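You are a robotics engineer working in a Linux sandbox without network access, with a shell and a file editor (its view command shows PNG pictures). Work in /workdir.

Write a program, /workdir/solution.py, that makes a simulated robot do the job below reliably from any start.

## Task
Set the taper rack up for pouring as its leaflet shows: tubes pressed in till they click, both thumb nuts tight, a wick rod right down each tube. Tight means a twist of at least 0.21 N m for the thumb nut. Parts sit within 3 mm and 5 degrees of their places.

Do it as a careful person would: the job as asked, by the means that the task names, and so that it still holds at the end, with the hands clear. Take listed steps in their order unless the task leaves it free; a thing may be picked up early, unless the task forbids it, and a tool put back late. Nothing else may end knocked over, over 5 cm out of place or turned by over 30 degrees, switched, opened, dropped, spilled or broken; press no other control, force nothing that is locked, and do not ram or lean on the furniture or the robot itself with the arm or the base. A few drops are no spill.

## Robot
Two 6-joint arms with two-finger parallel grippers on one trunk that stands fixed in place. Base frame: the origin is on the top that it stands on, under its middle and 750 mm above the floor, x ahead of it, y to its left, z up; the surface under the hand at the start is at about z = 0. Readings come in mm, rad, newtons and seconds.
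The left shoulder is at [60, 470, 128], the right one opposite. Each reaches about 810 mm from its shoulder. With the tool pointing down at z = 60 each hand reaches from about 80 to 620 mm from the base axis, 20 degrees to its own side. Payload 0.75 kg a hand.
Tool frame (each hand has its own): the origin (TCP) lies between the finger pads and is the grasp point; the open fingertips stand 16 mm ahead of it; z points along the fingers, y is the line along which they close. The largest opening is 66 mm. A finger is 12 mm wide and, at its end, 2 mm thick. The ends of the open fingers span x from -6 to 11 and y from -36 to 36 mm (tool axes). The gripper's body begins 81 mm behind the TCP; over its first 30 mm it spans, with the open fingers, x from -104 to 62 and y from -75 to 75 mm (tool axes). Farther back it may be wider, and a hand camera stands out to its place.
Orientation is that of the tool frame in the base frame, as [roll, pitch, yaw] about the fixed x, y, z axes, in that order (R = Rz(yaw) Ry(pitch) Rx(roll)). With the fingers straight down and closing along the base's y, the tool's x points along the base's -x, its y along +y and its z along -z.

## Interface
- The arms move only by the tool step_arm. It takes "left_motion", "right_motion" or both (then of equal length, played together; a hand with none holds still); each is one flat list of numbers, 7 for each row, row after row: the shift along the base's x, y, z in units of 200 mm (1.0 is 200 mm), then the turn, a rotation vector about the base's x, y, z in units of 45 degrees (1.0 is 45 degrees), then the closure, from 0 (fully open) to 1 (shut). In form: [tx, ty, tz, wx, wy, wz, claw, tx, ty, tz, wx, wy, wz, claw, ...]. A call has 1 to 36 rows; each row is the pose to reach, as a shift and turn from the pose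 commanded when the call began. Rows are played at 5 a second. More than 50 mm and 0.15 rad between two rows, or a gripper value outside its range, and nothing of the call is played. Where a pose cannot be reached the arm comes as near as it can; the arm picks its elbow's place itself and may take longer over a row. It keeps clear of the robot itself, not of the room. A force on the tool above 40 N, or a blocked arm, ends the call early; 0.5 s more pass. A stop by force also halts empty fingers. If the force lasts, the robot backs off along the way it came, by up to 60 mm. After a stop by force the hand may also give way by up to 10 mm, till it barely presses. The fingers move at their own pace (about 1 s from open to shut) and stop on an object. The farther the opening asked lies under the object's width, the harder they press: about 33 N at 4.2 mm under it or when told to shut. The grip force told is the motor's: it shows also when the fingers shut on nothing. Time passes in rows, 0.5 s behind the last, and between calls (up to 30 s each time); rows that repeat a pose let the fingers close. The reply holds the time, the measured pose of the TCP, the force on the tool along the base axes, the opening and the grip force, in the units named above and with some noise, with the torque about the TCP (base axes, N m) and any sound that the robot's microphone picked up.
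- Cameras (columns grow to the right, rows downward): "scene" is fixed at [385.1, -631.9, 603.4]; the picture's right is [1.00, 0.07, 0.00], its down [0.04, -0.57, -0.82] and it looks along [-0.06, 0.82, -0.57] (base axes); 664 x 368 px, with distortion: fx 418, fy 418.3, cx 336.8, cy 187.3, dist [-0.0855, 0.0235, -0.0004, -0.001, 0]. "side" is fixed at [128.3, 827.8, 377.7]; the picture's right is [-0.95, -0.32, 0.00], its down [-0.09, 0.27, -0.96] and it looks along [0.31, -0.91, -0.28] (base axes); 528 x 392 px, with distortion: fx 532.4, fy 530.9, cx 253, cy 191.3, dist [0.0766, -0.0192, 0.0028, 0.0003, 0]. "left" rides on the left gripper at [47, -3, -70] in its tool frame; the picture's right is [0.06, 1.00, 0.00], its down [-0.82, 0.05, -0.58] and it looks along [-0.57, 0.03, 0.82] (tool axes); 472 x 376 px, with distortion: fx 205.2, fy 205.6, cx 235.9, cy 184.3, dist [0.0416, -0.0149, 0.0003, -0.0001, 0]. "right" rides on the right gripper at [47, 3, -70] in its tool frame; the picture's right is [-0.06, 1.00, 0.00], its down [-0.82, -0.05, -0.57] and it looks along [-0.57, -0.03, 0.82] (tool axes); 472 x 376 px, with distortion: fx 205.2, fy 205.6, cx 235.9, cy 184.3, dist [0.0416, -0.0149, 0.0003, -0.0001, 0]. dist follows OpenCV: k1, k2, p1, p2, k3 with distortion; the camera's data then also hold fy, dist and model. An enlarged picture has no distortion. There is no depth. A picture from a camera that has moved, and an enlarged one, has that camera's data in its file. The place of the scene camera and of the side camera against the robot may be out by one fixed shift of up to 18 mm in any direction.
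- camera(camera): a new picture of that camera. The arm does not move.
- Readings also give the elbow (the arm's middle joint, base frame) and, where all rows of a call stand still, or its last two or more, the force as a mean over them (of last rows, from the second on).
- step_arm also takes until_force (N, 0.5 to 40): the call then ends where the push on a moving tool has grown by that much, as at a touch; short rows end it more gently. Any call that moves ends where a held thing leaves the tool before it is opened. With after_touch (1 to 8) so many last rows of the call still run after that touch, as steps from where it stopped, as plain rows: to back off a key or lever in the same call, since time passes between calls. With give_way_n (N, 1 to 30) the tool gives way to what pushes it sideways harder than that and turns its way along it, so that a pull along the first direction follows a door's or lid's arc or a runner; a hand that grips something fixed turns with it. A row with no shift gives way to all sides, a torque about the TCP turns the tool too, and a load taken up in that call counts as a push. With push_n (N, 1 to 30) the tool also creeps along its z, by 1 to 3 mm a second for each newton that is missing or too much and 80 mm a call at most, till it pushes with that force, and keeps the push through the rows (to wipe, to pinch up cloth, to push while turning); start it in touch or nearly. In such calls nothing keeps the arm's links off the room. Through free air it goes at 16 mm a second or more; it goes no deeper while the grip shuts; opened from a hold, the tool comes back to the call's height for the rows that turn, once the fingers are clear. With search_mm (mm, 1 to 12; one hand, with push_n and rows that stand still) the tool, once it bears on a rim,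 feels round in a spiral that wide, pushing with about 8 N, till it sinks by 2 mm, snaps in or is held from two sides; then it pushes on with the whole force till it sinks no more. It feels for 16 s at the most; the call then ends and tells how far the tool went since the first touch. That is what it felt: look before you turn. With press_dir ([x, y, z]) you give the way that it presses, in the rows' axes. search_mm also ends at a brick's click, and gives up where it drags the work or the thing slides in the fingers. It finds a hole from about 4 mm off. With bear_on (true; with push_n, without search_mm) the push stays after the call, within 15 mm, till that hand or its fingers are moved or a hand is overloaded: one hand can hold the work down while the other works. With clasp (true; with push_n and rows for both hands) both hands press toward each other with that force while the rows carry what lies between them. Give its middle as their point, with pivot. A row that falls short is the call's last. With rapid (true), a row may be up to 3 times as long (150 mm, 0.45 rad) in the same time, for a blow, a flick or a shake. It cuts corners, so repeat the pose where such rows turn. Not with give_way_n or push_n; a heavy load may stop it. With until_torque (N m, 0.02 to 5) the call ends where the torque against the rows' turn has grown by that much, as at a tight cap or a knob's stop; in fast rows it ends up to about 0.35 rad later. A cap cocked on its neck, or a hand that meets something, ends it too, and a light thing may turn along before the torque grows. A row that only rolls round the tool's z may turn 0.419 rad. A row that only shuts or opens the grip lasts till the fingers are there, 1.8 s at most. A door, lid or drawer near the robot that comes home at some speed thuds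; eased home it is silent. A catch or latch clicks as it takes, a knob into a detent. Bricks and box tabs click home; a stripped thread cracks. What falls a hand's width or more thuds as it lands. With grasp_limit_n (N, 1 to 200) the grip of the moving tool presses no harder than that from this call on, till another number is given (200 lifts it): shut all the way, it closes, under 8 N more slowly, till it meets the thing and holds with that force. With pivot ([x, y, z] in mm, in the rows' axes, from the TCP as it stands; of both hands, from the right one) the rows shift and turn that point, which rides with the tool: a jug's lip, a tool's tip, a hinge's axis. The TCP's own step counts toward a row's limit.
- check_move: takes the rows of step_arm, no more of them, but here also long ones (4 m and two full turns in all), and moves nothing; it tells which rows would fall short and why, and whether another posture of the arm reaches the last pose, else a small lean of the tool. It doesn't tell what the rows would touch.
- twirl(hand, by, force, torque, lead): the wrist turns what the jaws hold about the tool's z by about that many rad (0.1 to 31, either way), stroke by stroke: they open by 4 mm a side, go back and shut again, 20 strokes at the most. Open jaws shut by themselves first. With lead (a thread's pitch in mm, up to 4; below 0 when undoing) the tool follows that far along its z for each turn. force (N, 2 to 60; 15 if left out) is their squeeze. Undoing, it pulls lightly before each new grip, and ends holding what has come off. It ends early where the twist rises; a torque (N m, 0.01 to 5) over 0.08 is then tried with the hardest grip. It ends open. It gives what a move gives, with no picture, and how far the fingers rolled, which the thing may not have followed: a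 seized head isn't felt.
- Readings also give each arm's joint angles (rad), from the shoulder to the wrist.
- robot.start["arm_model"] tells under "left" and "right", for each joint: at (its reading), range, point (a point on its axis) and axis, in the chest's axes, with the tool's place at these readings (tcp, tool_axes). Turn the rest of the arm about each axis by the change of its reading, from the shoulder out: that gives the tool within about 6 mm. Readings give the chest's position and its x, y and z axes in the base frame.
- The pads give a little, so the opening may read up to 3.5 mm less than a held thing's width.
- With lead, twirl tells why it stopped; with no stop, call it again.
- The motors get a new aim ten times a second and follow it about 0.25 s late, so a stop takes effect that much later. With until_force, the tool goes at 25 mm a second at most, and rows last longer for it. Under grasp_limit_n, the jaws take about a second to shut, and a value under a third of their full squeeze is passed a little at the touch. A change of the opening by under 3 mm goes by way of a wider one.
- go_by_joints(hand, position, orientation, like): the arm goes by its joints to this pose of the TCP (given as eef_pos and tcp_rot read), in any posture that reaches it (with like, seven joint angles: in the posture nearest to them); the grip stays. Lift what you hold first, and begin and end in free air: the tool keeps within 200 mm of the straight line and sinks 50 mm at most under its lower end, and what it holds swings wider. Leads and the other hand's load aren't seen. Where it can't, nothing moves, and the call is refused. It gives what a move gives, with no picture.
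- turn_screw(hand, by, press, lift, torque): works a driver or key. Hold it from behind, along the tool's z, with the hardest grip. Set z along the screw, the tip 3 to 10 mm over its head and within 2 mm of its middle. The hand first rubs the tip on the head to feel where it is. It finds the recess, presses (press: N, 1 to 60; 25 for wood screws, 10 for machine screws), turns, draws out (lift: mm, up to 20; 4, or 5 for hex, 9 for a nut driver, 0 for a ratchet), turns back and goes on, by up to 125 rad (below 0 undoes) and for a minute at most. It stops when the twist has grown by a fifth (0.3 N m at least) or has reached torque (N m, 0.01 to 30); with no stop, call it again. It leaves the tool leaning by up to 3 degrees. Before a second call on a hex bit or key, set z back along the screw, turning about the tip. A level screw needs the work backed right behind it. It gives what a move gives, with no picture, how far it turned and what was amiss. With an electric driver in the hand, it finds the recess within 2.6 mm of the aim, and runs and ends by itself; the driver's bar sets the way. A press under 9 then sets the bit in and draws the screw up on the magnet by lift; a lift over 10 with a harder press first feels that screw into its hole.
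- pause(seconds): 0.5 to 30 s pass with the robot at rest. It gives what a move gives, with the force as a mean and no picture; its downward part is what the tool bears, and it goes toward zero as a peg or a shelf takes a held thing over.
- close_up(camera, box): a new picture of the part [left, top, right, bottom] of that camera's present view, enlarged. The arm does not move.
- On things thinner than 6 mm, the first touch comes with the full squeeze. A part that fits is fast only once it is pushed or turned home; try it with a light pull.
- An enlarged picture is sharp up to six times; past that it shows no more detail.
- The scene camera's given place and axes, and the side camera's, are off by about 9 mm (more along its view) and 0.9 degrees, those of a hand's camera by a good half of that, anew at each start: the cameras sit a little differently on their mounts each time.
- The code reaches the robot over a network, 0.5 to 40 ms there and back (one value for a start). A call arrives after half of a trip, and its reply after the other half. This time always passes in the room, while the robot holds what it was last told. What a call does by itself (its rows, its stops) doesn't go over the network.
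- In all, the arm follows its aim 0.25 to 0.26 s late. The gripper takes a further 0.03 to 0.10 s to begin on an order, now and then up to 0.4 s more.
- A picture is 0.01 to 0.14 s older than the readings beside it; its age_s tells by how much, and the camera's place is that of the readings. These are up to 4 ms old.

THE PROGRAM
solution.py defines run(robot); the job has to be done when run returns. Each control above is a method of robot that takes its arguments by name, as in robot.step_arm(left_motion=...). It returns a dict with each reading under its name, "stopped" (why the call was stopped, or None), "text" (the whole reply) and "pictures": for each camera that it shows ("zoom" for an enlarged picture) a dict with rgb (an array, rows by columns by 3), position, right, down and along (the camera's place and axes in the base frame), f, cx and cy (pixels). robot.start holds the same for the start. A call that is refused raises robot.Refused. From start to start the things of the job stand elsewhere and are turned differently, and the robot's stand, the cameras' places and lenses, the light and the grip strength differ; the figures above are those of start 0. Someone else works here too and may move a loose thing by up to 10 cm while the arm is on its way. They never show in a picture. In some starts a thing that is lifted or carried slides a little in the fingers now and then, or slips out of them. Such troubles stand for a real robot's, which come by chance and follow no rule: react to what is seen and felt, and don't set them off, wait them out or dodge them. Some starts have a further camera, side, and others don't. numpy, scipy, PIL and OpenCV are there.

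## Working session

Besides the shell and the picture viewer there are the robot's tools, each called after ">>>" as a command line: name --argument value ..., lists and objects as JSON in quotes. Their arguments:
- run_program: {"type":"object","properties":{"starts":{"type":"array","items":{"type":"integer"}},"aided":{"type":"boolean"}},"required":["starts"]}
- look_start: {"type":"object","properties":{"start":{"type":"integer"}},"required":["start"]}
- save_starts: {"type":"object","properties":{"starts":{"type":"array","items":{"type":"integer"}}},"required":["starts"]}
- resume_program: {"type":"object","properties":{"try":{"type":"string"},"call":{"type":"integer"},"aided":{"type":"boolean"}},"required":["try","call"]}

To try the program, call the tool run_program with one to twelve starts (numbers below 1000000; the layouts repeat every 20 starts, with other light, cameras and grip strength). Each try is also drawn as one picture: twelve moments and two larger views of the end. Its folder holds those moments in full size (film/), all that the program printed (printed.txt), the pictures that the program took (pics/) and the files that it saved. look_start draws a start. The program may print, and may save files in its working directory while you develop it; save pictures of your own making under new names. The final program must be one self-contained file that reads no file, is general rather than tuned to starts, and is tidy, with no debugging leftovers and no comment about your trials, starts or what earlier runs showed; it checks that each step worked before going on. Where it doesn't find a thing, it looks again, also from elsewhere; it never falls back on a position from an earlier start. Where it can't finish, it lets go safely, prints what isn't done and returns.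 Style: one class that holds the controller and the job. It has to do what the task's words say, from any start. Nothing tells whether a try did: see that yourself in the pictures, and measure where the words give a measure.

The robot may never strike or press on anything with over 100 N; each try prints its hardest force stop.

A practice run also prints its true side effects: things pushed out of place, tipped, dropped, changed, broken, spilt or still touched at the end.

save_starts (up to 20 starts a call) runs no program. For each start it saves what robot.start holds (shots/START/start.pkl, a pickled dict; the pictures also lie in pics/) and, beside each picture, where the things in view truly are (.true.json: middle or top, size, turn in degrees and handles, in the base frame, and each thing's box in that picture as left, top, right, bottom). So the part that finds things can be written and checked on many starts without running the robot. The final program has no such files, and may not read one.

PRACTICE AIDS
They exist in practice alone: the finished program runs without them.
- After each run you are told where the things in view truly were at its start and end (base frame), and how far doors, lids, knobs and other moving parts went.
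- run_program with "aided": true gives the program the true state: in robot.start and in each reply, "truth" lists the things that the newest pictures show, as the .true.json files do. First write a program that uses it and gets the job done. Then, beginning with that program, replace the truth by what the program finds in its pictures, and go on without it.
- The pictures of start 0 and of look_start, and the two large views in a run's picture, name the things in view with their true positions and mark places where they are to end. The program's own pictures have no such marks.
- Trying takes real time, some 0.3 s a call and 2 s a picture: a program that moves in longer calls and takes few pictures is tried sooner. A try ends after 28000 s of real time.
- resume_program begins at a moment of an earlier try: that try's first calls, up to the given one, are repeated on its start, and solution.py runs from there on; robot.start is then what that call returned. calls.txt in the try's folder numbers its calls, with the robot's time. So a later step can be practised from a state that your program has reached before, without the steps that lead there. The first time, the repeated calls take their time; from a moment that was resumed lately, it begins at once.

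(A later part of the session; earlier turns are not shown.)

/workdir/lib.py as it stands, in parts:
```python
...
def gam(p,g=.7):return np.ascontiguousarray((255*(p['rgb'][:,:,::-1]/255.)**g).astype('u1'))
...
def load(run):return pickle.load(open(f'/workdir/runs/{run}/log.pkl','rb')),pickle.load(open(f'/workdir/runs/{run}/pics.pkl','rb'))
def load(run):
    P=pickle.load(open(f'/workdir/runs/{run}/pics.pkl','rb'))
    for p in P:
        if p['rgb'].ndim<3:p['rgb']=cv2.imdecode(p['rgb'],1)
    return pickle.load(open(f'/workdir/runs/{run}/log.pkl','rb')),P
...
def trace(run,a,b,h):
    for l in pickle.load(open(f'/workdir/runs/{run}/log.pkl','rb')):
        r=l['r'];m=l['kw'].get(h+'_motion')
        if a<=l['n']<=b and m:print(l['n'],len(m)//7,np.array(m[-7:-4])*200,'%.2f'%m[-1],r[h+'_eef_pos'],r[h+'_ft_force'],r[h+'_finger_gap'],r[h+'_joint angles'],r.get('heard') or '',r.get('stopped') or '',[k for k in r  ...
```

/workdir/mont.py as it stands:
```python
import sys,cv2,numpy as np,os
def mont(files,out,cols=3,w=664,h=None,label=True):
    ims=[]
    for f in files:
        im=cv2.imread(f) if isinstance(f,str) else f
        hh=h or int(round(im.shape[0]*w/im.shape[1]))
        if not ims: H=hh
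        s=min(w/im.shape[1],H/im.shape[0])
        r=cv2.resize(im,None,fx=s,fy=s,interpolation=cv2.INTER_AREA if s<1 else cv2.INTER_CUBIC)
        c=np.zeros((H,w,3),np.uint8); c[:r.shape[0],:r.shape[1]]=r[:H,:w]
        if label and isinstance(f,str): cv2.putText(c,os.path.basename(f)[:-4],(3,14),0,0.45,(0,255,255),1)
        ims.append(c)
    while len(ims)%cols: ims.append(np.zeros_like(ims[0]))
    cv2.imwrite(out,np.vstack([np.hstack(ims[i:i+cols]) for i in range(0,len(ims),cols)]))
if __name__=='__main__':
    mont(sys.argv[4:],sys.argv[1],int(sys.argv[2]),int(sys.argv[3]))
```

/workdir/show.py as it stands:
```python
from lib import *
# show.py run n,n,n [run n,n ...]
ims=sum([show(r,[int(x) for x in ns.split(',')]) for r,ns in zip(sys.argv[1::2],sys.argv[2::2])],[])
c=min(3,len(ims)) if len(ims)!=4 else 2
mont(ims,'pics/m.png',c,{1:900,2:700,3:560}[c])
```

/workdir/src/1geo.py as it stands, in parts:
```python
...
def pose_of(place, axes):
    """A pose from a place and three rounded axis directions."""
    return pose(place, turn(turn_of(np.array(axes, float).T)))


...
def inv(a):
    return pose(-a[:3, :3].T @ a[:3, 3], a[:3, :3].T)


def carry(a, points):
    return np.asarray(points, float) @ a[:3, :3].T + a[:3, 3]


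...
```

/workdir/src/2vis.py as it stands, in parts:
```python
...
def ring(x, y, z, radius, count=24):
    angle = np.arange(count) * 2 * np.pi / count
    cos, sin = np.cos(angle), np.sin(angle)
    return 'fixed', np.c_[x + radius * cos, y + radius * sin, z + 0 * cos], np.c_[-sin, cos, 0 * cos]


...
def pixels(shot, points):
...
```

```bash
cd /workdir && python3 -c "
from lib import *
trace('020_start5',88,112,'left')
" | cut -c1-220; python3 show.py 020_start5 109,110,92,93 >/dev/null
```

```text
90 31 [-180.51 -457.34 -115.15] 0.42 [112.2, -55.3, 167.8] [1.3, 6.7, -1.2] 38.4 [1.71, 0.634, 0.0, 0.974, -0.674, 1.604, -1.482]   ['truth']
91 8 [   0.32    2.96 -110.93] 0.42 [111.2, -54.1, 151.9] [0.8, -0.9, 0.3] 38.4 [1.714, 0.637, 0.0, 1.025, -0.682, 1.569, -1.443]   ['left hand out of reach, approached as far as the arm can', 'truth']
94 9 [   1.72   -2.8  -103.3 ] 0.42 [111.1, -54.1, 151.5] [-0.1, 0.2, 1.4] 38.4 [1.714, 0.637, 0.0, 1.026, -0.682, 1.567, -1.443]   ['left hand out of reach, approached as far as the arm can', 'truth']
95 9 [  -0.46   -3.03 -102.89] 0.42 [111.3, -54.0, 151.3] [0.1, -0.7, 1.2] 38.4 [1.714, 0.637, 0.0, 1.026, -0.682, 1.567, -1.443]   ['left hand out of reach, approached as far as the arm can', 'truth']
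96 9 [ -0.3   -4.5  -82.03] 0.42 [111.3, -54.0, 151.0] [-0.3, -0.1, 1.4] 38.4 [1.716, 0.637, 0.0, 1.026, -0.682, 1.567, -1.443]   ['left hand out of reach, approached as far as the arm can', 'truth']
97 8 [ -0.06  -4.84 -61.2 ] 0.42 [111.3, -54.0, 150.8] [0.0, -0.6, 0.9] 38.4 [1.716, 0.639, 0.0, 1.026, -0.682, 1.567, -1.443]   ['left hand out of reach, approached as far as the arm can', 'truth']
98 8 [  0.04  -4.43 -45.71] 0.42 [110.9, -54.0, 150.8] [0.3, 0.4, 1.2] 38.4 [1.716, 0.639, 0.0, 1.028, -0.682, 1.567, -1.443]   ['left hand out of reach, approached as far as the arm can', 'truth']
99 8 [  0.23  -4.44 -45.71] 0.42 [110.9, -53.9, 150.6] [0.6, -0.8, 0.3] 38.4 [1.716, 0.639, 0.0, 1.028, -0.682, 1.567, -1.443]   ['left hand out of reach, approached as far as the arm can', 'truth']
100 8 [  0.23  -4.47 -45.62] 0.42 [110.9, -53.9, 150.4] [0.0, -0.4, 0.7] 38.4 [1.716, 0.639, 0.0, 1.028, -0.682, 1.567, -1.443]   ['left hand out of reach, approached as far as the arm can', 'truth']
101 8 [  0.23  -4.45 -45.53] 0.42 [111.1, -54.0, 150.2] [0.4, -0.2, 0.8] 38.4 [1.716, 0.639, 0.0, 1.028, -0.682, 1.567, -1.443]   ['left hand out of reach, approached as far as the arm can', 'truth']
102 8 [  0.14  -4.4  -45.45] 0.42 [111.0, -54.0, 150.1] [0.0, 0.1, 1.0] 38.4 [1.716, 0.639, 0.0, 1.028, -0.682, 1.567, -1.443]   ['left hand out of reach, approached as far as the arm can', 'truth']
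103 8 [  0.2   -4.41 -45.4 ] 0.42 [111.0, -54.0, 149.9] [0.3, 0.3, 1.3] 38.4 [1.716, 0.639, 0.0, 1.028, -0.682, 1.567, -1.443]   ['left hand out of reach, approached as far as the arm can', 'truth']
104 8 [  0.2   -4.4  -45.31] 0.42 [111.0, -54.0, 149.8] [0.0, 0.3, 0.4] 38.4 [1.716, 0.639, 0.0, 1.03, -0.682, 1.567, -1.443]   ['left hand out of reach, approached as far as the arm can', 'truth']
105 8 [  0.19  -4.39 -45.27] 0.42 [110.8, -53.9, 149.4] [-0.7, 0.1, 0.4] 38.4 [1.716, 0.639, 0.0, 1.03, -0.682, 1.567, -1.443]   ['left hand out of reach, approached as far as the arm can', 'truth']
106 2 [0. 0. 0.] 0.24 [111.1, -54.3, 147.5] [-1.1, -2.0, 0.4] 50.3 [1.716, 0.639, 0.0, 1.035, -0.682, 1.559, -1.435]   ['truth']
107 3 [ 0.21  0.95 49.91] 0.24 [111.5, -54.4, 180.9] [1.2, 0.0, -2.8] 50.3 [1.716, 0.627, 0.0, 0.948, -0.688, 1.632, -1.491]   ['truth']
108 31 [231.51 415.1    1.99] 0.00 [111.3, -52.0, 182.7] [-1.6, -6.6, 1.1] 65.9 [1.716, 0.616, 0.0, 0.96, -0.684, 1.63, -1.491]   ['left hand out of reach, approached as far as the arm can', 'truth']
111 31 [197.66 427.38 144.81] 0.00 [111.3, -51.9, 182.9] [-0.7, -5.9, 1.9] 65.9 [1.716, 0.614, 0.0, 0.96, -0.684, 1.63, -1.491]   ['left hand out of reach, approached as far as the arm can', 'truth']
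```

View /workdir/runs/020_start5/film.png

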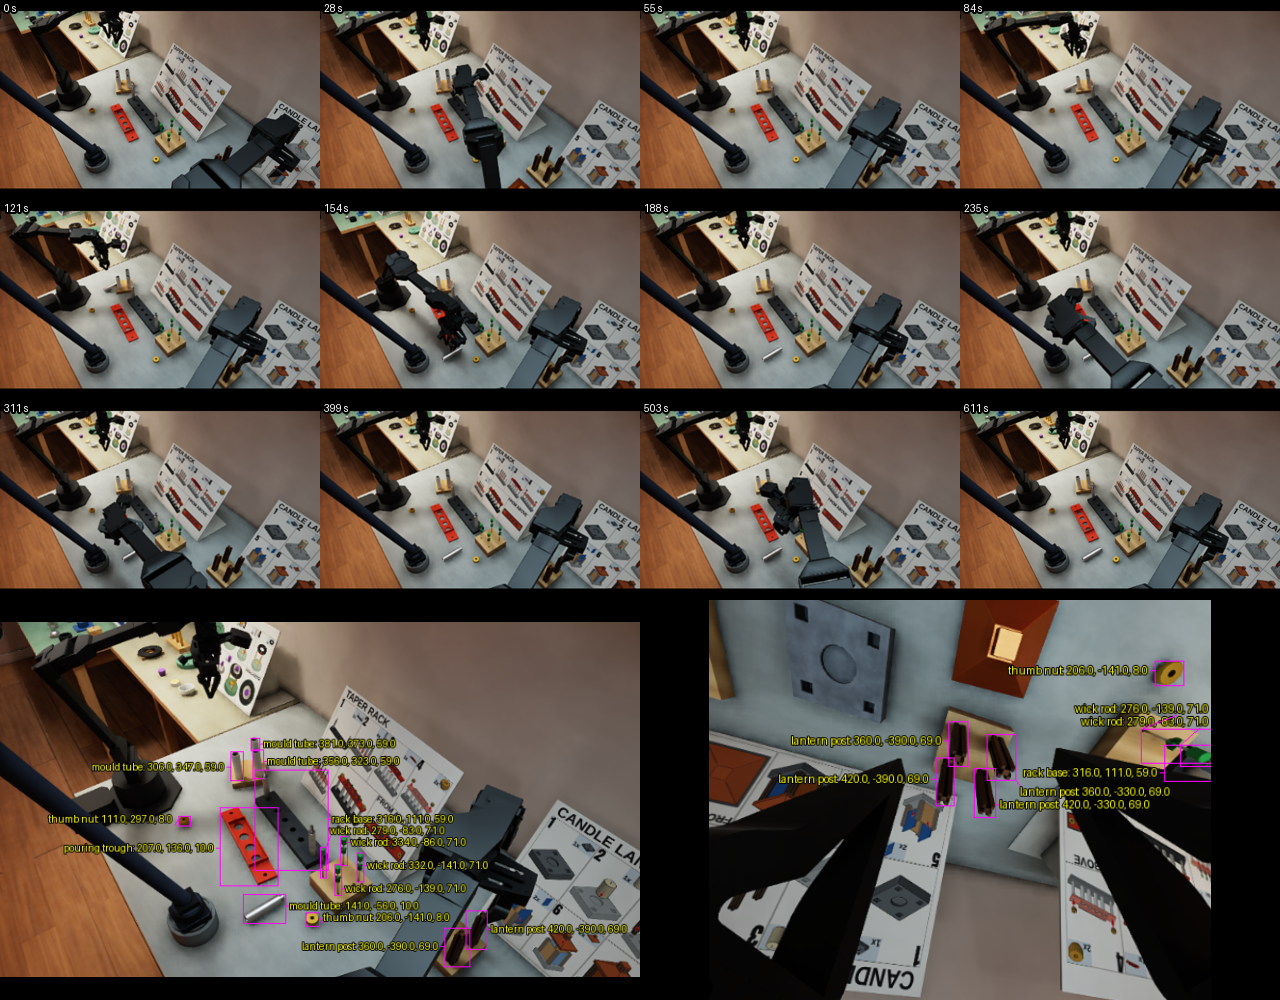

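```bash
cd /workdir && python3 -c "
import pickle
L=pickle.load(open('runs/020_start5/log.pkl','rb'))
for l in L:
    if l['n'] in (91,108,111,113,114):print(l['n'],l['name'],l['r']['text'][:900]);print()
"; grep -c "out of reach" runs/020_start1/out.txt; python3 - <<'EOF'
import pickle,glob
for f in sorted(glob.glob('/workdir/runs/0[12]*/log.pkl')):
    try:L=pickle.load(open(f,'rb'))
    except Exception as e:continue
    o=[(l['n'],k[0],l['r'][k.split()[0]+'_eef_pos']) for l in L for k in l['r'] if 'out of reach' in k]
    print(f.split('/')[-2],len(o),o[:4])
EOF
```

```text
91 step_arm clock: 195.5
left_eef_pos: [111.2, -54.1, 151.9]
left_tcp_rot: [-3.129, -0.686, -0.054]
left_ft_force: [0.8, -0.9, 0.3]
left_moment: [0.08, 0.06, 0.04]
left_finger_gap: 38.4
left_gripper_force: 0.2
left_joint angles: [1.714, 0.637, 0.0, 1.025, -0.682, 1.569, -1.443]
left_elbow: [27.0, 245.7, 335.6]
left hand out of reach, approached as far as the arm can: row 2 (row 2: the arm would meet the robot's body; short by 5.0 mm and 0.0 rad)
right_eef_pos: [297.4, -396.1, 284.6]
right_tcp_rot: [3.135, 0.021, -2.808]
right_ft_force: [-1.5, -1.4, -1.5]
right_moment: [0.03, -0.07, 0.01]
right_finger_gap: 66.2
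right_gripper_force: 0.1
right_joint angles: [0.297, -0.361, 0.0, 1.749, 0.009, 1.735, -0.038]
right_elbow: [12.3, -482.1, 429.1]
left joints allow a turn about the tool's z of: [0.0, -4.363]
chest position: [-0.0, 0.1, 128.0]
chest axes: [[1.0, 0.0, 0.0], [0.0, 1.0, 0.0], [0.0, 0.0, 1.0]]

108 step_arm clock: 210.5
left_eef_pos: [111.3, -52.0, 182.7]
left_tcp_rot: [3.142, -0.686, -0.043]
left_ft_force: [-1.6, -6.6, 1.1]
left_moment: [0.1, -0.1, 0.05]
left_finger_gap: 65.9
left_gripper_force: 0.1
left_joint angles: [1.716, 0.616, 0.0, 0.96, -0.684, 1.63, -1.491]
left_elbow: [27.7, 251.5, 337.7]
left hand out of reach, approached as far as the arm can: row 2 (row 2: the arm would meet the robot's body; short by 4.0 mm and 0.017 rad)
right_eef_pos: [298.0, -396.0, 285.3]
right_tcp_rot: [3.135, 0.021, -2.808]
right_ft_force: [-0.9, 0.3, -0.8]
right_moment: [0.01, -0.01, 0.02]
right_finger_gap: 66.2
right_gripper_force: 0.1
right_joint angles: [0.295, -0.36, 0.0, 1.745, 0.009, 1.735, -0.037]
right_elbow: [12.3, -482.1, 429.1]
left joints allow a turn about the tool's z of: [0.0, -4.538]
chest position: [-0.0, 0.1, 128.0]
chest axes: [[1.0, 0.0, 0.0], [0.0, 1.0, 0.0], [0.0, 0.0, 1.0]]

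111 step_arm clock: 211.8
left_eef_pos: [111.3, -51.9, 182.9]
left_tcp_rot: [3.14, -0.686, -0.043]
left_ft_force: [-0.7, -5.9, 1.9]
left_moment: [0.05, -0.04, 0.07]
left_finger_gap: 65.9
left_gripper_force: 0.0
left_joint angles: [1.716, 0.614, 0.0, 0.96, -0.684, 1.63, -1.491]
left_elbow: [27.7, 251.5, 338.4]
left hand out of reach, approached as far as the arm can: row 1 (row 1: the arm would meet the robot's body; short by 14.0 mm and 0.017 rad)
right_eef_pos: [298.0, -396.0, 285.3]
right_tcp_rot: [3.135, 0.021, -2.808]
right_ft_force: [-0.3, 0.1, -0.1]
right_moment: [0.0, -0.02, -0.03]
right_finger_gap: 66.2
right_gripper_force: 0.1
right_joint angles: [0.295, -0.36, 0.0, 1.745, 0.009, 1.735, -0.037]
right_elbow: [12.3, -482.1, 429.1]
left joints allow a turn about the tool's z of: [0.0, -4.538]
chest position: [-0.0, 0.1, 128.0]
chest axes: [[1.0, 0.0, 0.0], [0.0, 1.0, 0.0], [0.0, 0.0, 1.0]]

113 step_arm clock: 212.7
left_eef_pos: [111.3, -51.9, 183.0]
left_tcp_rot: [3.14, -0.686, -0.043]
left_ft_force: [-0.3, -5.6, 0.1]
left_moment: [0.08, -0.06, 0.05]
left_finger_gap: 65.9
left_gripper_force: 0.1
left_joint angles: [1.716, 0.614, 0.0, 0.962, -0.684, 1.63, -1.491]
left_elbow: [27.7, 251.5, 338.4]
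left hand out of reach, approached as far as the arm can: row 1 (row 1: the arm would meet the robot's body; short by 14.0 mm and 0.035 rad)
right_eef_pos: [298.0, -396.0, 285.3]
right_tcp_rot: [3.133, 0.021, -2.808]
right_ft_force: [-0.5, 0.2, -0.1]
right_moment: [0.0, -0.02, 0.01]
right_finger_gap: 66.2
right_gripper_force: 0.1
right_joint angles: [0.295, -0.36, 0.0, 1.745, 0.009, 1.735, -0.037]
right_elbow: [12.3, -482.1, 429.1]
left joints allow a turn about the tool's z of: [0.0, -4.538]
chest position: [-0.0, 0.1, 128.0]
chest axes: [[1.0, 0.0, 0.0], [0.0, 1.0, 0.0], [0.0, 0.0, 1.0]]

114 step_arm clock: 220.5
left_eef_pos: [169.6, 212.4, 335.7]
left_tcp_rot: [3.093, 0.023, 3.019]
left_ft_force: [1.6, -2.0, 1.2]
left_moment: [-0.04, -0.04, -0.01]
left_finger_gap: 65.9
left_gripper_force: 0.2
left_joint angles: [1.199, -0.183, 0.0, 1.41, -0.045, 1.948, 1.061]
left_elbow: [60.0, 465.6, 435.1]
right_eef_pos: [298.1, -396.0, 285.3]
right_tcp_rot: [3.133, 0.021, -2.808]
right_ft_force: [0.2, 0.4, -0.2]
right_moment: [0.04, 0.0, 0.0]
right_finger_gap: 66.2
right_gripper_force: 0.0
right_joint angles: [0.295, -0.36, 0.0, 1.745, 0.009, 1.735, -0.037]
right_elbow: [8.9, -482.7, 428.1]
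left joints allow a turn about the tool's z of: [4.014, -1.92]
chest position: [-0.0, 0.1, 128.0]
chest axes: [[1.0, 0.0, 0.0], [0.0, 1.0, 0.0], [0.0, 0.0, 1.0]]

0
010_start4 0 []
011_start16 0 []
011_start2 0 []
011_start4 0 []
011_start7 0 []
012_start4 0 []
013_start4 0 []
014_start16 0 []
015_start2 0 []
015_start3 0 []
016_start17 21 [(187, 'r', [362.0, -46.4, 131.0]), (190, 'r', [360.9, -44.8, 130.6]), (193, 'r', [361.2, -45.3, 129.5]), (196, 'r', [360.8, -44.9, 129.8])]
016_start3 21 [(188, 'r', [395.3, -58.0, 133.8]), (191, 'r', [394.7, -57.3, 134.1]), (194, 'r', [394.7, -57.3, 134.3]), (197, 'r', [394.6, -56.8, 132.5])]
016_start9 21 [(192, 'r', [206.2, -1.6, 144.2]), (195, 'r', [205.9, -1.1, 143.6]), (198, 'r', [204.7, -1.0, 143.4]), (201, 'r', [204.1, -0.1, 143.2])]
017_start0 0 []
017_start7 0 []
018_start21 0 []
018_start26 1 [(376, 'r', [34.9, 59.3, 403.2])]
018_start30 0 []
018_start32 0 []
018_start33 0 []
018_start35 0 []
019_start17 0 []
019_start3 0 []
020_start1 0 []
020_start5 97 [(91, 'l', [111.2, -54.1, 151.9]), (94, 'l', [111.1, -54.1, 151.5]), (95, 'l', [111.3, -54.0, 151.3]), (96, 'l', [111.3, -54.0, 151.0])]
020_start8 1 [(607, 'r', [196.8, 28.4, 295.9])]
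```

```bash
cd /workdir && cat > t12.py <<'EOF'
from lib import *
ims=[]
for s in (0,5,7,12):
    st=pickle.load(open(f'shots/{s}/start.pkl','rb'));p=st['pictures']['scene'];C=pose_of(p['position'],[p[k] for k in('right','down','along')])
    im=cv2.resize(gam(p,.6),None,fx=2,fy=2)
    for x,c in((0,(0,255,0)),(-50,(0,0,255)),(-100,(255,0,0))):
        for u in pixels(p,carry(inv(C),[(x,0,z) for z in range(0,500,20)])):cv2.circle(im,tuple((2*u).astype(int).tolist()),2,c,-1)
    for y in(-470,470):
        for u in pixels(p,carry(inv(C),ring(60,y,0,100,36)[1])):cv2.circle(im,tuple((2*u).astype(int).tolist()),2,(0,255,255),-1)
    ims.append(im[:,:900])
mont(ims,'pics/m.png',2,700)
EOF
python3 t12.py;  grep -v TRUE runs/020_start8/out.txt | sed -n '/set_rod/,$p' | cut -c1-200 | head -60
```

```text
#343 t632 ===== set_rod
#346 t641 locate right rod block True 0.93 [ 438.05 -190.03    8.51] moved [-0.03  0.1  -0.06 -0.27 -0.24 -1.18]
#346 t641   spot 0.91 [-0.76 -1.33  0.   -2.23  1.31  0.09]
#346 t641   spot 0.77 [-1.16  0.58 -0.    1.17  2.22  0.05]
#346 t641   spot 0.78 [ 0.71 -0.4   0.   -0.64 -1.42 -0.05]
#346 t641   spot 0.76 [ 0.93 -0.52 -0.   -1.   -1.91 -0.05]
#350 t648   spot 0.64 [ 0.21  0.25  0.   -1.33  0.09 -0.81]
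#353 t655   settle 3 [ 0.39 -0.    0.97] stretch 331 tilt 50
#355 t658   grasp miss [-0.19  0.28  0.35 -1.68 -0.05 -2.61] held [-8.31  0.09 -6.86]
#356 t661   lift 45 [ 0.75 -0.27 -0.79  0.19 -0.9  48.  ] gap 8.4 grip 28.0 F [ 0.5 -0.1 -1.9]
#360 t665 locate right rack True 0.80 [388.48  79.71  86.51] moved [-0.06  0.13  0.03 -1.3   0.03 -1.8 ]
#361 t665   load 0.69 [0.16 0.91 0.   0.01 0.   0.21] tip [87.47 -0.59 74.68] lean 49.6
#367 t680   settle 4 [0.34 0.16 1.41] stretch 571 tilt 54
#368 t683    step_arm STOP stopped in row 11 (right hand): until_force HEARD None
Trying again: the rod met something on the way down.
#369 t685 ===== set_rod
#372 t686 locate right rack True 0.79 [388.02  79.16  86.47] moved [-0.13 -0.07 -0.   -0.27 -0.21 -0.23]
#373 t686   load 0.75 [ 0.18  0.25  0.    0.11 -0.02  0.1 ] tip [87.64 -0.17 74.32] lean 49.8
#377 t697   settle 2 [-0.22  0.03 -0.03] stretch 569 tilt 54
#378 t699    step_arm STOP stopped in row 7 (right hand): until_force HEARD None
Trying again: the rod met something on the way down.
#379 t700 ===== set_rod
#382 t702 locate right rack True 0.79 [388.21  79.07  86.42] moved [-0.14 -0.05 -0.01  0.18 -0.96 -0.16]
#383 t702   load 0.76 [ 0.15 -0.02 -0.   -0.15 -0.03  0.09] tip [87.62  0.13 74.21] lean 49.8
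#390 t719   settle 5 [-0.62  0.3   2.39] stretch 570 tilt 54
#391 t722    step_arm STOP stopped in row 10 (right hand): until_force HEARD None
Trying again: the rod met something on the way down.
#392 t724 ===== set_rod
#395 t725 locate right rack True 0.80 [388.01  79.02  86.36] moved [-0.03  0.07 -0.04 -0.49  0.1  -0.74]
#396 t725   load 0.78 [ 0.27  0.19  0.   -0.12 -0.15  0.06] tip [87.89  0.65 73.79] lean 49.9
#401 t738   settle 3 [0.71 0.17 1.64] stretch 569 tilt 54
#402 t740    step_arm STOP stopped in row 7 (right hand): until_force HEARD None
Trying again: the rod met something on the way down.
#403 t742 ===== set_rod
#406 t743 locate right rack True 0.79 [388.39  78.76  86.31] moved [-0.03 -0.   -0.05 -0.26 -0.57 -0.16]
#407 t743   load 0.80 [ 0.21 -0.03  0.   -0.27 -0.09  0.04] tip [87.95  1.04 73.64] lean 49.9
#411 t753   settle 2 [-0.21  0.22 -0.04] stretch 570 tilt 54
#412 t755    step_arm STOP stopped in row 4 (right hand): until_force HEARD None
Trying again: the rod met something on the way down.
#413 t756 ===== set_rod
#416 t758 locate right rack True 0.79 [388.45  78.91  86.38] moved [-0.07 -0.05  0.08  0.42 -0.42  0.03]
#417 t758   load 0.77 [ 0.1  -0.11 -0.   -0.12 -0.03  0.1 ] tip [87.78  1.21 73.69] lean 49.8
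#423 t772   settle 4 [-0.21 -0.45  0.31] stretch 570 tilt 54
#427 t780   lift 45 [ 0.58 -0.13 -0.19  0.84 -0.19 57.17] gap 26.3 grip 0.0 F [-0.9 -0.9 -0.9]
#429 t780   spot 0.41 [ 0.26 -1.63  0.   -1.23  0.99  2.04]
seat rod 60 [-1.2  1.   2. ]
#429 t780 ===== set_rod
#432 t785 locate right rod block True 0.95 [ 437.7  -189.96    8.36] moved [-0.02  0.06  0.1  -0.27  0.03 -1.08]
#432 t785   spot 0.16 [ 3.6  -0.41 -0.   -0.7  -6.3   0.04]
#432 t785   spot 0.76 [-1.82  0.95 -0.    1.75  3.51  0.09]
#432 t785   spot 0.78 [ 1.14 -0.54 -0.   -0.87 -2.17 -0.06]
#432 t785   spot 0.77 [ 1.03 -0.95 -0.   -1.68 -2.   -0.06]
#436 t792   spot 0.66 [ 0.3  -0.16  0.    0.89  0.53  2.04]
#438 t797   settle 2 [ 0.02 -0.16  0.32] stretch 362 tilt 50
#440 t800   grasp miss [-0.07 -0.16  0.33  0.84  1.66  1.92] held [-6.88  0.18 -5.94]
#441 t803   lift 45 [ 0.11 -0.11 -0.57 -0.69 -2.   47.64] gap 8.6 grip 28.5 F [ 0.1 -0.7 -2.7]
#445 t807 locate right rack True 0.76 [388.53  79.11  86.42] moved [ 0.01 -0.04  0.03  0.63 -0.14  0.22]
#446 t807   load 0.76 [ 0.44 -0.23 -0.   -0.68 -0.09  0.49] tip [91.03 -1.49 72.58] lean 51.0
#450 t817   settle 2 [ 0.14 -0.84 -1.11] stretch 555 tilt 51
#454 t825   lift 45 [ 0.23 -0.38 -0.02  1.17 -0.49 51.94] gap 26.6 grip 0.0 F [-0.1  0.5 -2.7]
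```

View /workdir/pics/m.png

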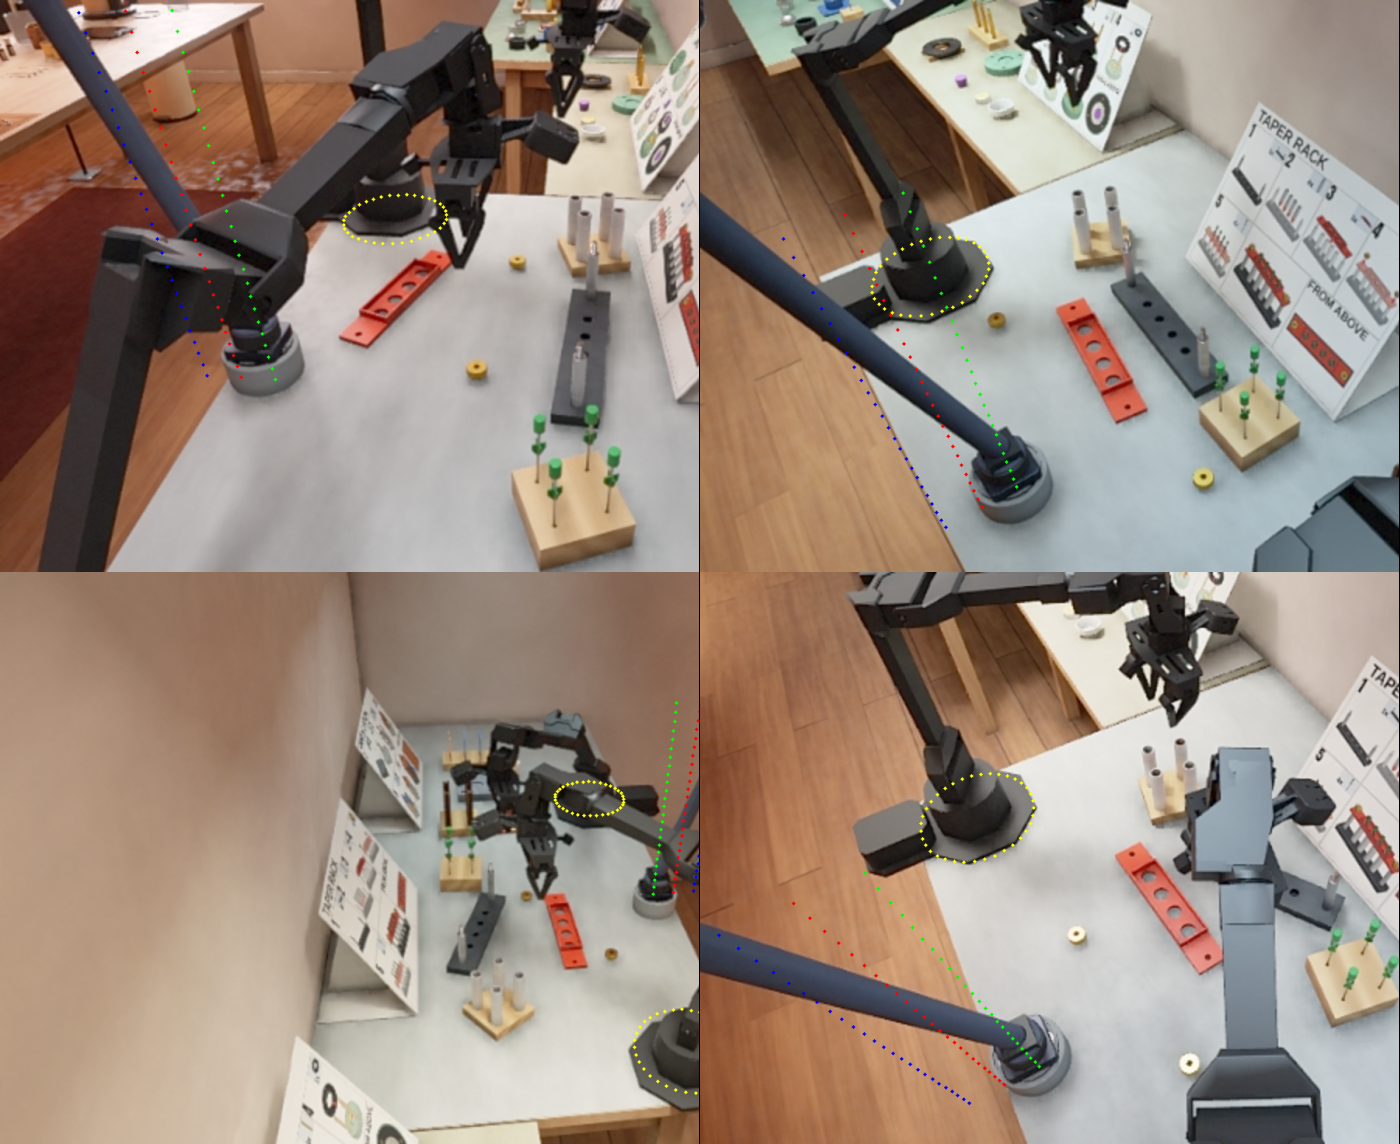

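```bash
cd /workdir && python3 -c "
from lib import *
trace('020_start8',364,379,'right');trace('020_start8',410,413,'right');trace('020_start8',422,427,'right')
" | cut -c1-250;  grep -v TRUE runs/020_start8/out.txt | sed -n '/forced drop rod/,$p' | cut -c1-200 | head -64
```

```text
364 8 [  3.74   2.21 -47.62] 1.00 [386.6, 127.2, 229.2] [0.0, -0.9, 2.1] 8.4 [1.066, 0.625, 0.0, 0.89, 0.021, 0.723, 0.024]   ['truth']
365 9 [0.93 1.26 2.04] 1.00 [387.2, 127.0, 229.2] [-0.4, 0.3, 0.5] 8.4 [1.065, 0.628, 0.0, 0.885, 0.021, 0.726, 0.017]   ['truth']
366 9 [0.26 1.17 1.64] 1.00 [386.6, 129.0, 231.3] [-1.3, -0.4, 0.7] 8.4 [1.068, 0.634, 0.0, 0.871, 0.019, 0.73, 0.024]   ['truth']
367 9 [ 0.56 -0.33 -0.03] 1.00 [387.3, 128.3, 232.6] [0.4, 0.8, 1.1] 8.4 [1.066, 0.63, 0.0, 0.876, 0.016, 0.726, 0.019]   ['truth']
368 13 [  4.09   7.21 -60.44] 1.00 [390.0, 131.8, 180.5] [-2.0, -4.2, -0.6] 8.4 [1.066, 0.696, 0.0, 0.892, 0.014, 0.717, 0.026]  stopped in row 11 (right hand): the force on the tool changed by as much as was asked; the commanded pose now lies on the
369 6 [ -6.64 -11.5  119.94] 1.00 [387.0, 126.3, 293.1] [-1.9, -1.9, -3.3] 8.4 [1.065, 0.672, 0.0, 0.606, 0.019, 0.937, 0.019]   ['truth']
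370 6 [-57.86 -94.24 -21.88] 1.00 [329.8, 32.1, 278.4] [3.1, 6.2, 1.8] 8.3 [1.079, 0.377, 0.0, 0.993, -0.003, 1.187, 0.037]   ['truth']
374 6 [ 61.63  99.47 -26.34] 1.00 [385.7, 127.7, 259.1] [-3.3, -6.1, -2.8] 8.3 [1.066, 0.641, 0.0, 0.768, 0.024, 0.824, 0.014]   ['truth']
375 2 [-1.09 -5.82 13.91] 1.00 [388.2, 127.3, 257.6] [3.0, 5.1, -0.2] 8.3 [1.066, 0.628, 0.0, 0.801, 0.009, 0.785, 0.019]   ['truth']
376 8 [  0.43   4.21 -56.12] 1.00 [386.7, 127.3, 223.7] [0.4, 1.1, 2.1] 8.3 [1.066, 0.623, 0.0, 0.916, 0.023, 0.693, 0.017]   ['truth']
377 9 [0.59 0.5  7.54] 1.00 [387.0, 127.7, 231.2] [-0.2, 0.4, 2.3] 8.3 [1.068, 0.625, 0.0, 0.888, 0.012, 0.716, 0.024]   ['truth']
378 13 [  4.12   7.14 -59.02] 1.00 [389.1, 130.0, 200.9] [-2.8, -4.6, -2.0] 8.3 [1.066, 0.668, 0.0, 0.887, 0.017, 0.724, 0.019]  stopped in row 7 (right hand): the force on the tool changed by as much as was asked; the commanded pose now lies on the 
379 5 [ -5.55  -9.83 100.11] 1.00 [388.7, 126.6, 288.4] [3.4, 6.6, 0.8] 8.3 [1.065, 0.667, 0.0, 0.63, 0.014, 0.916, 0.023]   ['truth']
410 8 [ -1.95   0.53 -20.49] 1.00 [389.6, 126.2, 230.1] [1.2, 0.0, 1.7] 8.2 [1.063, 0.623, 0.0, 0.897, 0.014, 0.707, 0.009]   ['truth']
411 9 [-1.47  1.51  0.41] 1.00 [387.7, 127.4, 230.4] [0.7, 0.5, 2.1] 8.2 [1.068, 0.621, 0.0, 0.902, 0.003, 0.7, 0.019]   ['truth']
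412 13 [  4.3    7.35 -59.03] 1.00 [388.0, 127.6, 216.1] [-2.7, -5.5, -2.8] 8.2 [1.068, 0.648, 0.0, 0.883, 0.0, 0.733, 0.024]  stopped in row 4 (right hand): the force on the tool changed by as much as was asked; the commanded pose now lies on the ro
413 4 [-2.41 -3.25 60.23] 1.00 [387.1, 126.2, 281.7] [-3.3, -7.0, -2.9] 8.2 [1.068, 0.656, 0.0, 0.665, 0.003, 0.901, 0.017]   ['truth']
422 9 [-1.67  0.11 -0.27] 1.00 [387.2, 126.5, 232.5] [-0.2, 0.5, 1.5] 8.2 [1.07, 0.62, 0.0, 0.895, 0.002, 0.714, 0.017]   ['truth']
423 9 [ 0.61  0.92 -1.16] 1.00 [388.2, 127.8, 230.9] [-0.5, -0.8, 1.2] 8.2 [1.07, 0.63, 0.0, 0.881, -0.005, 0.723, 0.028]   ['truth']
424 13 [  3.84   7.24 -59.44] 1.00 [390.9, 136.1, 171.8] [1.0, 0.7, 1.7] 8.2 [1.07, 0.716, 0.0, 0.892, 0.002, 0.691, 0.017]   ['truth']
425 4 [  1.12  -1.25 -22.81] 1.00 [391.1, 134.9, 149.3] [0.7, 0.7, 1.3] 8.2 [1.07, 0.719, 0.0, 0.956, -0.002, 0.625, 0.024]   ['truth']
426 2 [0. 0. 0.] 0.61 [390.9, 134.3, 145.1] [1.1, 1.6, 2.0] 26.3 [1.07, 0.721, 0.0, 0.97, 0.0, 0.614, 0.023]   ['truth']
427 8 [-1.48 -1.13 75.68] 0.61 [391.4, 134.2, 202.2] [-0.9, -0.9, -0.9] 26.3 [1.068, 0.703, 0.0, 0.815, 0.002, 0.773, 0.023]   ['truth']
forced drop rod [ 460. -162.  162.]
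Trying again: the rod has left the fingers.
#499 t893 ===== set_rod
#503 t900 locate left rack True 0.71 [386.59  79.01  86.4 ] moved [-0.33 -0.14 -0.19  0.72  0.69  0.13]
#505 t900   spot 0.51 [-1.12  0.74 -0.    0.74  0.94  2.12]
seat rod -60 None
#509 t911 locate right rod block True 0.93 [ 436.48 -191.06    8.3 ] moved [-0.04  0.04  0.18 -1.21 -1.07 -0.39]
#509 t911   spot 0.15 [ 2.71 -2.88  0.   -5.07 -4.79 -0.  ]
#509 t911   spot 0.28 [ 0.61  0.23 -0.    0.23 -1.03 -0.01]
#509 t911   spot 0.25 [ 3.95  5.32  0.    9.24 -6.8   0.22]
#509 t911   spot 0.13 [ 0.05 -0.27  0.   -0.48 -0.1   0.  ]
#513 t919   scan rod [ 457.25 -165.85    0.  ] (350, 150) 17.2s 0.25 [ 459. -157.   75.] [-0.12 -0.5   0.86]; 0.22 [ 482. -184.   61.] [-0.51 -0.02  0.86]; 0.17 [ 476. -125.   50.] [-0.3  -0.63  0.71]
#517 t931   scan rod [ 459.   -157.16   75.46] (230, 25) 18.1s 0.20 [ 465. -157.   76.] [-0.24 -0.47  0.85]; 0.18 [ 475. -189.   63.] [-0.44  0.09  0.89];
#517 t931   spot 0.42 [-1.19 -0.66  0.   -0.49  1.   -0.47]
#517 t931   spot 0.71 [-0.14 -2.2   0.   -0.85  0.42  0.93]
#517 t931   spot 0.51 [-0.1   0.89  0.    0.37 -0.26  0.43]
#517 t931   spot 0.43 [ 3.04 -2.82  0.   -3.73 -4.23  0.98]
#517 t931   confirm None
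#521 t943   scan rod [ 482.16 -183.68   61.21] (230, 25) 16.2s 0.19 [ 454. -155.   67.] [-0.03 -0.49  0.87]; 0.17 [ 472. -185.   71.] [-0.4   0.07  0.91]; 0.17 [ 452. -157.   82.] [-0.08 -0.46  0.88];
#521 t943   spot 0.47 [-0.08 -0.01  0.   -0.11  0.39 -0.66]
#521 t943   spot 0.62 [ 3.38 -2.31 -0.   -8.7  -3.59  2.61]
#521 t943   spot 0.59 [-0.34 -0.11  0.    0.9  -0.1   0.04]
#521 t943   spot 0.42 [ 0.55 -0.57  0.   -0.4  -1.28  1.94]
#521 t943   spot 0.64 [-7.11 -3.36 -0.01  8.06  9.26 11.25]
#521 t943   spot 0.68 [-0.43  1.96  0.   -0.66  1.58 -1.51]
#521 t943   spot 0.42 [-5.52  1.9   0.    5.92  9.67  4.46]
#521 t943   spot 0.65 [-0.16  0.26  0.    0.19  0.69  0.09]
#521 t943   spot 0.52 [-0.85 -3.4   0.   -7.01 -0.73 -1.46]
#521 t943   spot 0.43 [  7.55  -2.36   0.     0.15 -12.15   7.65]
#521 t943   confirm (array([ 452.01, -162.95,   84.69]), array([-0.01, -0.46,  0.89]))
#521 t943   plan_grip left 9 inf None 0.1s
#521 t943   plan_grip right 9 4.6 ('lean 35 tilt 8', array([-6.33, -0.81,  0.12])) 0.1s
#525 t958   spot 0.64 [ 5.71 -1.45  0.    2.87 -2.96 11.94]
#526 t961   settle 1 [0.54 0.73 0.13] stretch 556 tilt 8
#528 t965   grasp miss [-0.33  0.04 -2.79 -4.43 -8.47  6.81] held [-4.61  0.01  1.04]
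#529 t967   lift 45 [-0.03  0.09  0.28  0.26 -0.13 46.81] gap 10.2 grip 28.1 F [-4.9 -4.  -1.7]
#533 t975 locate right rack True 0.73 [387.58  78.29  86.43] moved [ 0.03 -0.02 -0.06 -0.62 -1.52  0.63]
#534 t975   load 0.72 [-3.83 -0.07 -0.   -0.93 -0.1   0.75] tip [ 65.54   1.01 104.81] lean 33.6
#540 t989   settle 4 [-0.46 -0.17 -1.69] stretch 549 tilt 34
#541 t991    step_arm STOP stopped in row 6 (right hand): until_force HEARD None
Trying again: the rod met something on the way down.
#542 t992 ===== set_rod
#545 t994 locate right rack True 0.73 [387.39  78.1   86.45] moved [ 0.05 -0.08  0.01  0.27  0.41  0.57]
#546 t994   load 0.70 [-0.36  0.92 -0.   -0.45  0.03  0.45] tip [ 67.38   0.45 103.03] lean 34.6
#551 t1006   settle 3 [ 1.2  -0.35 -0.29] stretch 546 tilt 35
#552 t1008    step_arm STOP stopped in row 5 (right hand): until_force HEARD None
Trying again: the rod met something on the way down.
#553 t1009 ===== set_rod
#556 t1010 locate right rack True 0.72 [387.56  78.18  86.41] moved [ 0.04 -0.04 -0.05  0.35 -0.04  0.26]
#557 t1010   load 0.73 [-0.43  1.43  0.    0.15  0.02  0.09] tip [ 69.82  -0.22 101.19] lean 36.0
#562 t1022   settle 3 [ 0.35 -0.04  2.11] stretch 541 tilt 36
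#563 t1024    step_arm STOP stopped in row 5 (right hand): until_force HEARD None
Trying again: the rod met something on the way down.
#564 t1025 ===== set_rod
#567 t1027 locate right rack True 0.72 [387.47  77.86  86.43] moved [ 0.1  -0.04  0.01 -0.06  0.5   0.36]
#568 t1027   load 0.75 [-0.18  0.94 -0.    0.11  0.05  0.14] tip [71.34 -0.4  99.89] lean 37.0
#574 t1042   settle 4 [0.44 0.9  0.17] stretch 537 tilt 37
#575 t1043    step_arm STOP stopped in row 6 (right hand): until_force HEARD None
Trying again: the rod met something on the way down.
#576 t1044 ===== set_rod
#579 t1046 locate right rack True 0.72 [387.38  77.92  86.48] moved [0.06 0.   0.05 0.11 0.37 0.14]
#580 t1046   load 0.74 [-0.1   0.51  0.    0.06  0.01  0.14] tip [72.12 -0.53 99.13] lean 37.5
#584 t1056   settle 2 [0.18 0.46 0.53] stretch 535 tilt 37
#585 t1058    step_arm STOP stopped in row 6 (right hand): until_force HEARD pop
```

```bash
cd /workdir && python3 show.py 020_start8 520,521,525,532,534,567 >/dev/null; grep -n "TRUE wick" runs/020_start8/out.txt | tail -22 | cut -c1-120;python3 -c "
from lib import *
trace('020_start8',526,529,'right');trace('020_start8',539,542,'right');trace('020_start8',551,553,'right')
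" | cut -c1-160
```

```text
558:      TRUE wick rod [383.0, 24.0, 182.0] -79.0 7 [118.0, 246.0]
560:      TRUE wick rod [383.0, 22.0, 166.0] -78.0 6 [102.0, 230.0]
564:      TRUE wick rod [383.0, 23.0, 228.0] -78.0 6 [165.0, 292.0]
566:      TRUE wick rod [314.0, -71.0, 229.0] -78.0 6 [165.0, 293.0]
569:      TRUE wick rod [383.0, 23.0, 211.0] -78.0 6 [147.0, 274.0]
570:      TRUE wick rod [383.0, 25.0, 208.0] -78.0 8 [144.0, 272.0]
571:      TRUE wick rod [381.0, 23.0, 178.0] -78.0 7 [114.0, 242.0]
572:      TRUE wick rod [382.0, 24.0, 183.0] -78.0 7 [119.0, 247.0]
574:      TRUE wick rod [382.0, 22.0, 169.0] -79.0 6 [105.0, 233.0]
577:      TRUE wick rod [384.0, 24.0, 229.0] -79.0 6 [166.0, 293.0]
579:      TRUE wick rod [313.0, -74.0, 230.0] -78.0 4 [166.0, 294.0]
582:      TRUE wick rod [383.0, 23.0, 212.0] -78.0 6 [149.0, 276.0]
583:      TRUE wick rod [381.0, 23.0, 176.0] -78.0 7 [112.0, 240.0]
584:      TRUE wick rod [381.0, 24.0, 183.0] -78.0 7 [120.0, 247.0]
586:      TRUE wick rod [384.0, 23.0, 165.0] -75.0 7 [101.0, 229.0]
589:      TRUE wick rod [386.0, 27.0, 229.0] -75.0 10 [165.0, 293.0]
592:      TRUE wick rod [187.0, 20.0, 235.0] -56.0 17 [171.0, 298.0]
593:      TRUE wick rod [185.0, 15.0, 216.0] -56.0 20 [153.0, 279.0]
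595:      TRUE wick rod [135.0, -169.0, 27.0] -35.0 66 [-9.0, 62.0]
596:      TRUE wick rod [135.0, -170.0, 24.0] -34.0 69 [-9.0, 56.0]
598:      TRUE wick rod [135.0, -173.0, 8.0] -21.0 84 [-9.0, 26.0]
600:      TRUE wick rod [132.0, -174.0, 6.0] -11.0 90 [-5.0, 17.0]
526 8 [-5.26 -8.61 -7.04] 0.58 [443.5, -197.2, 187.6] [0.3, 0.2, 1.4] 28.1 [0.653, 0.489, 0.0, 1.012, -0.082, 1.752, 2.306]   ['truth']
527 7 [ -0.   -1.4 -34. ] 0.58 [441.8, -198.4, 151.4] [0.9, 1.5, 1.5] 28.1 [0.656, 0.489, 0.0, 1.136, -0.089, 1.639, 2.316]   ['truth']
528 2 [0. 0. 0.] 1.00 [442.0, -198.9, 151.1] [-0.9, -1.5, 0.7] 10.9 [0.654, 0.489, 0.0, 1.136, -0.089, 1.641, 2.32]   ['truth']
529 8 [ 0.87  0.11 48.76] 1.00 [442.2, -199.0, 197.9] [-4.9, -4.0, -1.7] 10.2 [0.654, 0.496, 0.0, 0.97, -0.093, 1.801, 2.299]   ['truth']
539 8 [ 0.59 -1.05 -2.98] 1.00 [381.4, 11.4, 243.6] [0.6, -0.7, 0.5] 10.2 [0.981, 0.407, 0.0, 1.056, 0.002, 1.114, 0.021]   ['truth']
540 8 [-0.52 -0.31 -1.63] 1.00 [380.4, 10.6, 239.2] [-0.3, -1.0, 0.2] 10.2 [0.981, 0.407, 0.0, 1.068, 0.009, 1.11, 0.017]   ['truth']
541 13 [  0.14   0.29 -57.67] 1.00 [380.2, 9.8, 227.7] [-2.4, -2.5, -1.9] 10.2 [0.981, 0.403, 0.0, 1.11, 0.007, 1.077, 0.017]  stopped in row 6 (right hand): th
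542 3 [-0.43  0.02 58.  ] 1.00 [381.1, 10.5, 285.8] [-4.1, -4.2, -3.0] 10.2 [0.979, 0.452, 0.0, 0.836, 0.005, 1.299, 0.019]   ['truth']
551 8 [ 0.53 -0.56  0.15] 1.00 [381.7, 11.2, 240.0] [-1.3, -0.7, 0.4] 10.2 [0.979, 0.398, 0.0, 1.084, 0.009, 1.087, 0.019]   ['truth']
552 13 [ -1.14   0.18 -59.07] 1.00 [379.7, 11.4, 225.9] [-2.8, -3.7, -2.0] 10.2 [0.983, 0.396, 0.0, 1.133, 0.007, 1.045, 0.023]  stopped in row 5 (right hand): 
553 3 [-0.43  0.04 59.28] 1.00 [379.9, 11.2, 287.3] [-3.7, -5.6, -2.9] 10.2 [0.981, 0.443, 0.0, 0.846, 0.007, 1.286, 0.024]   ['truth']
```

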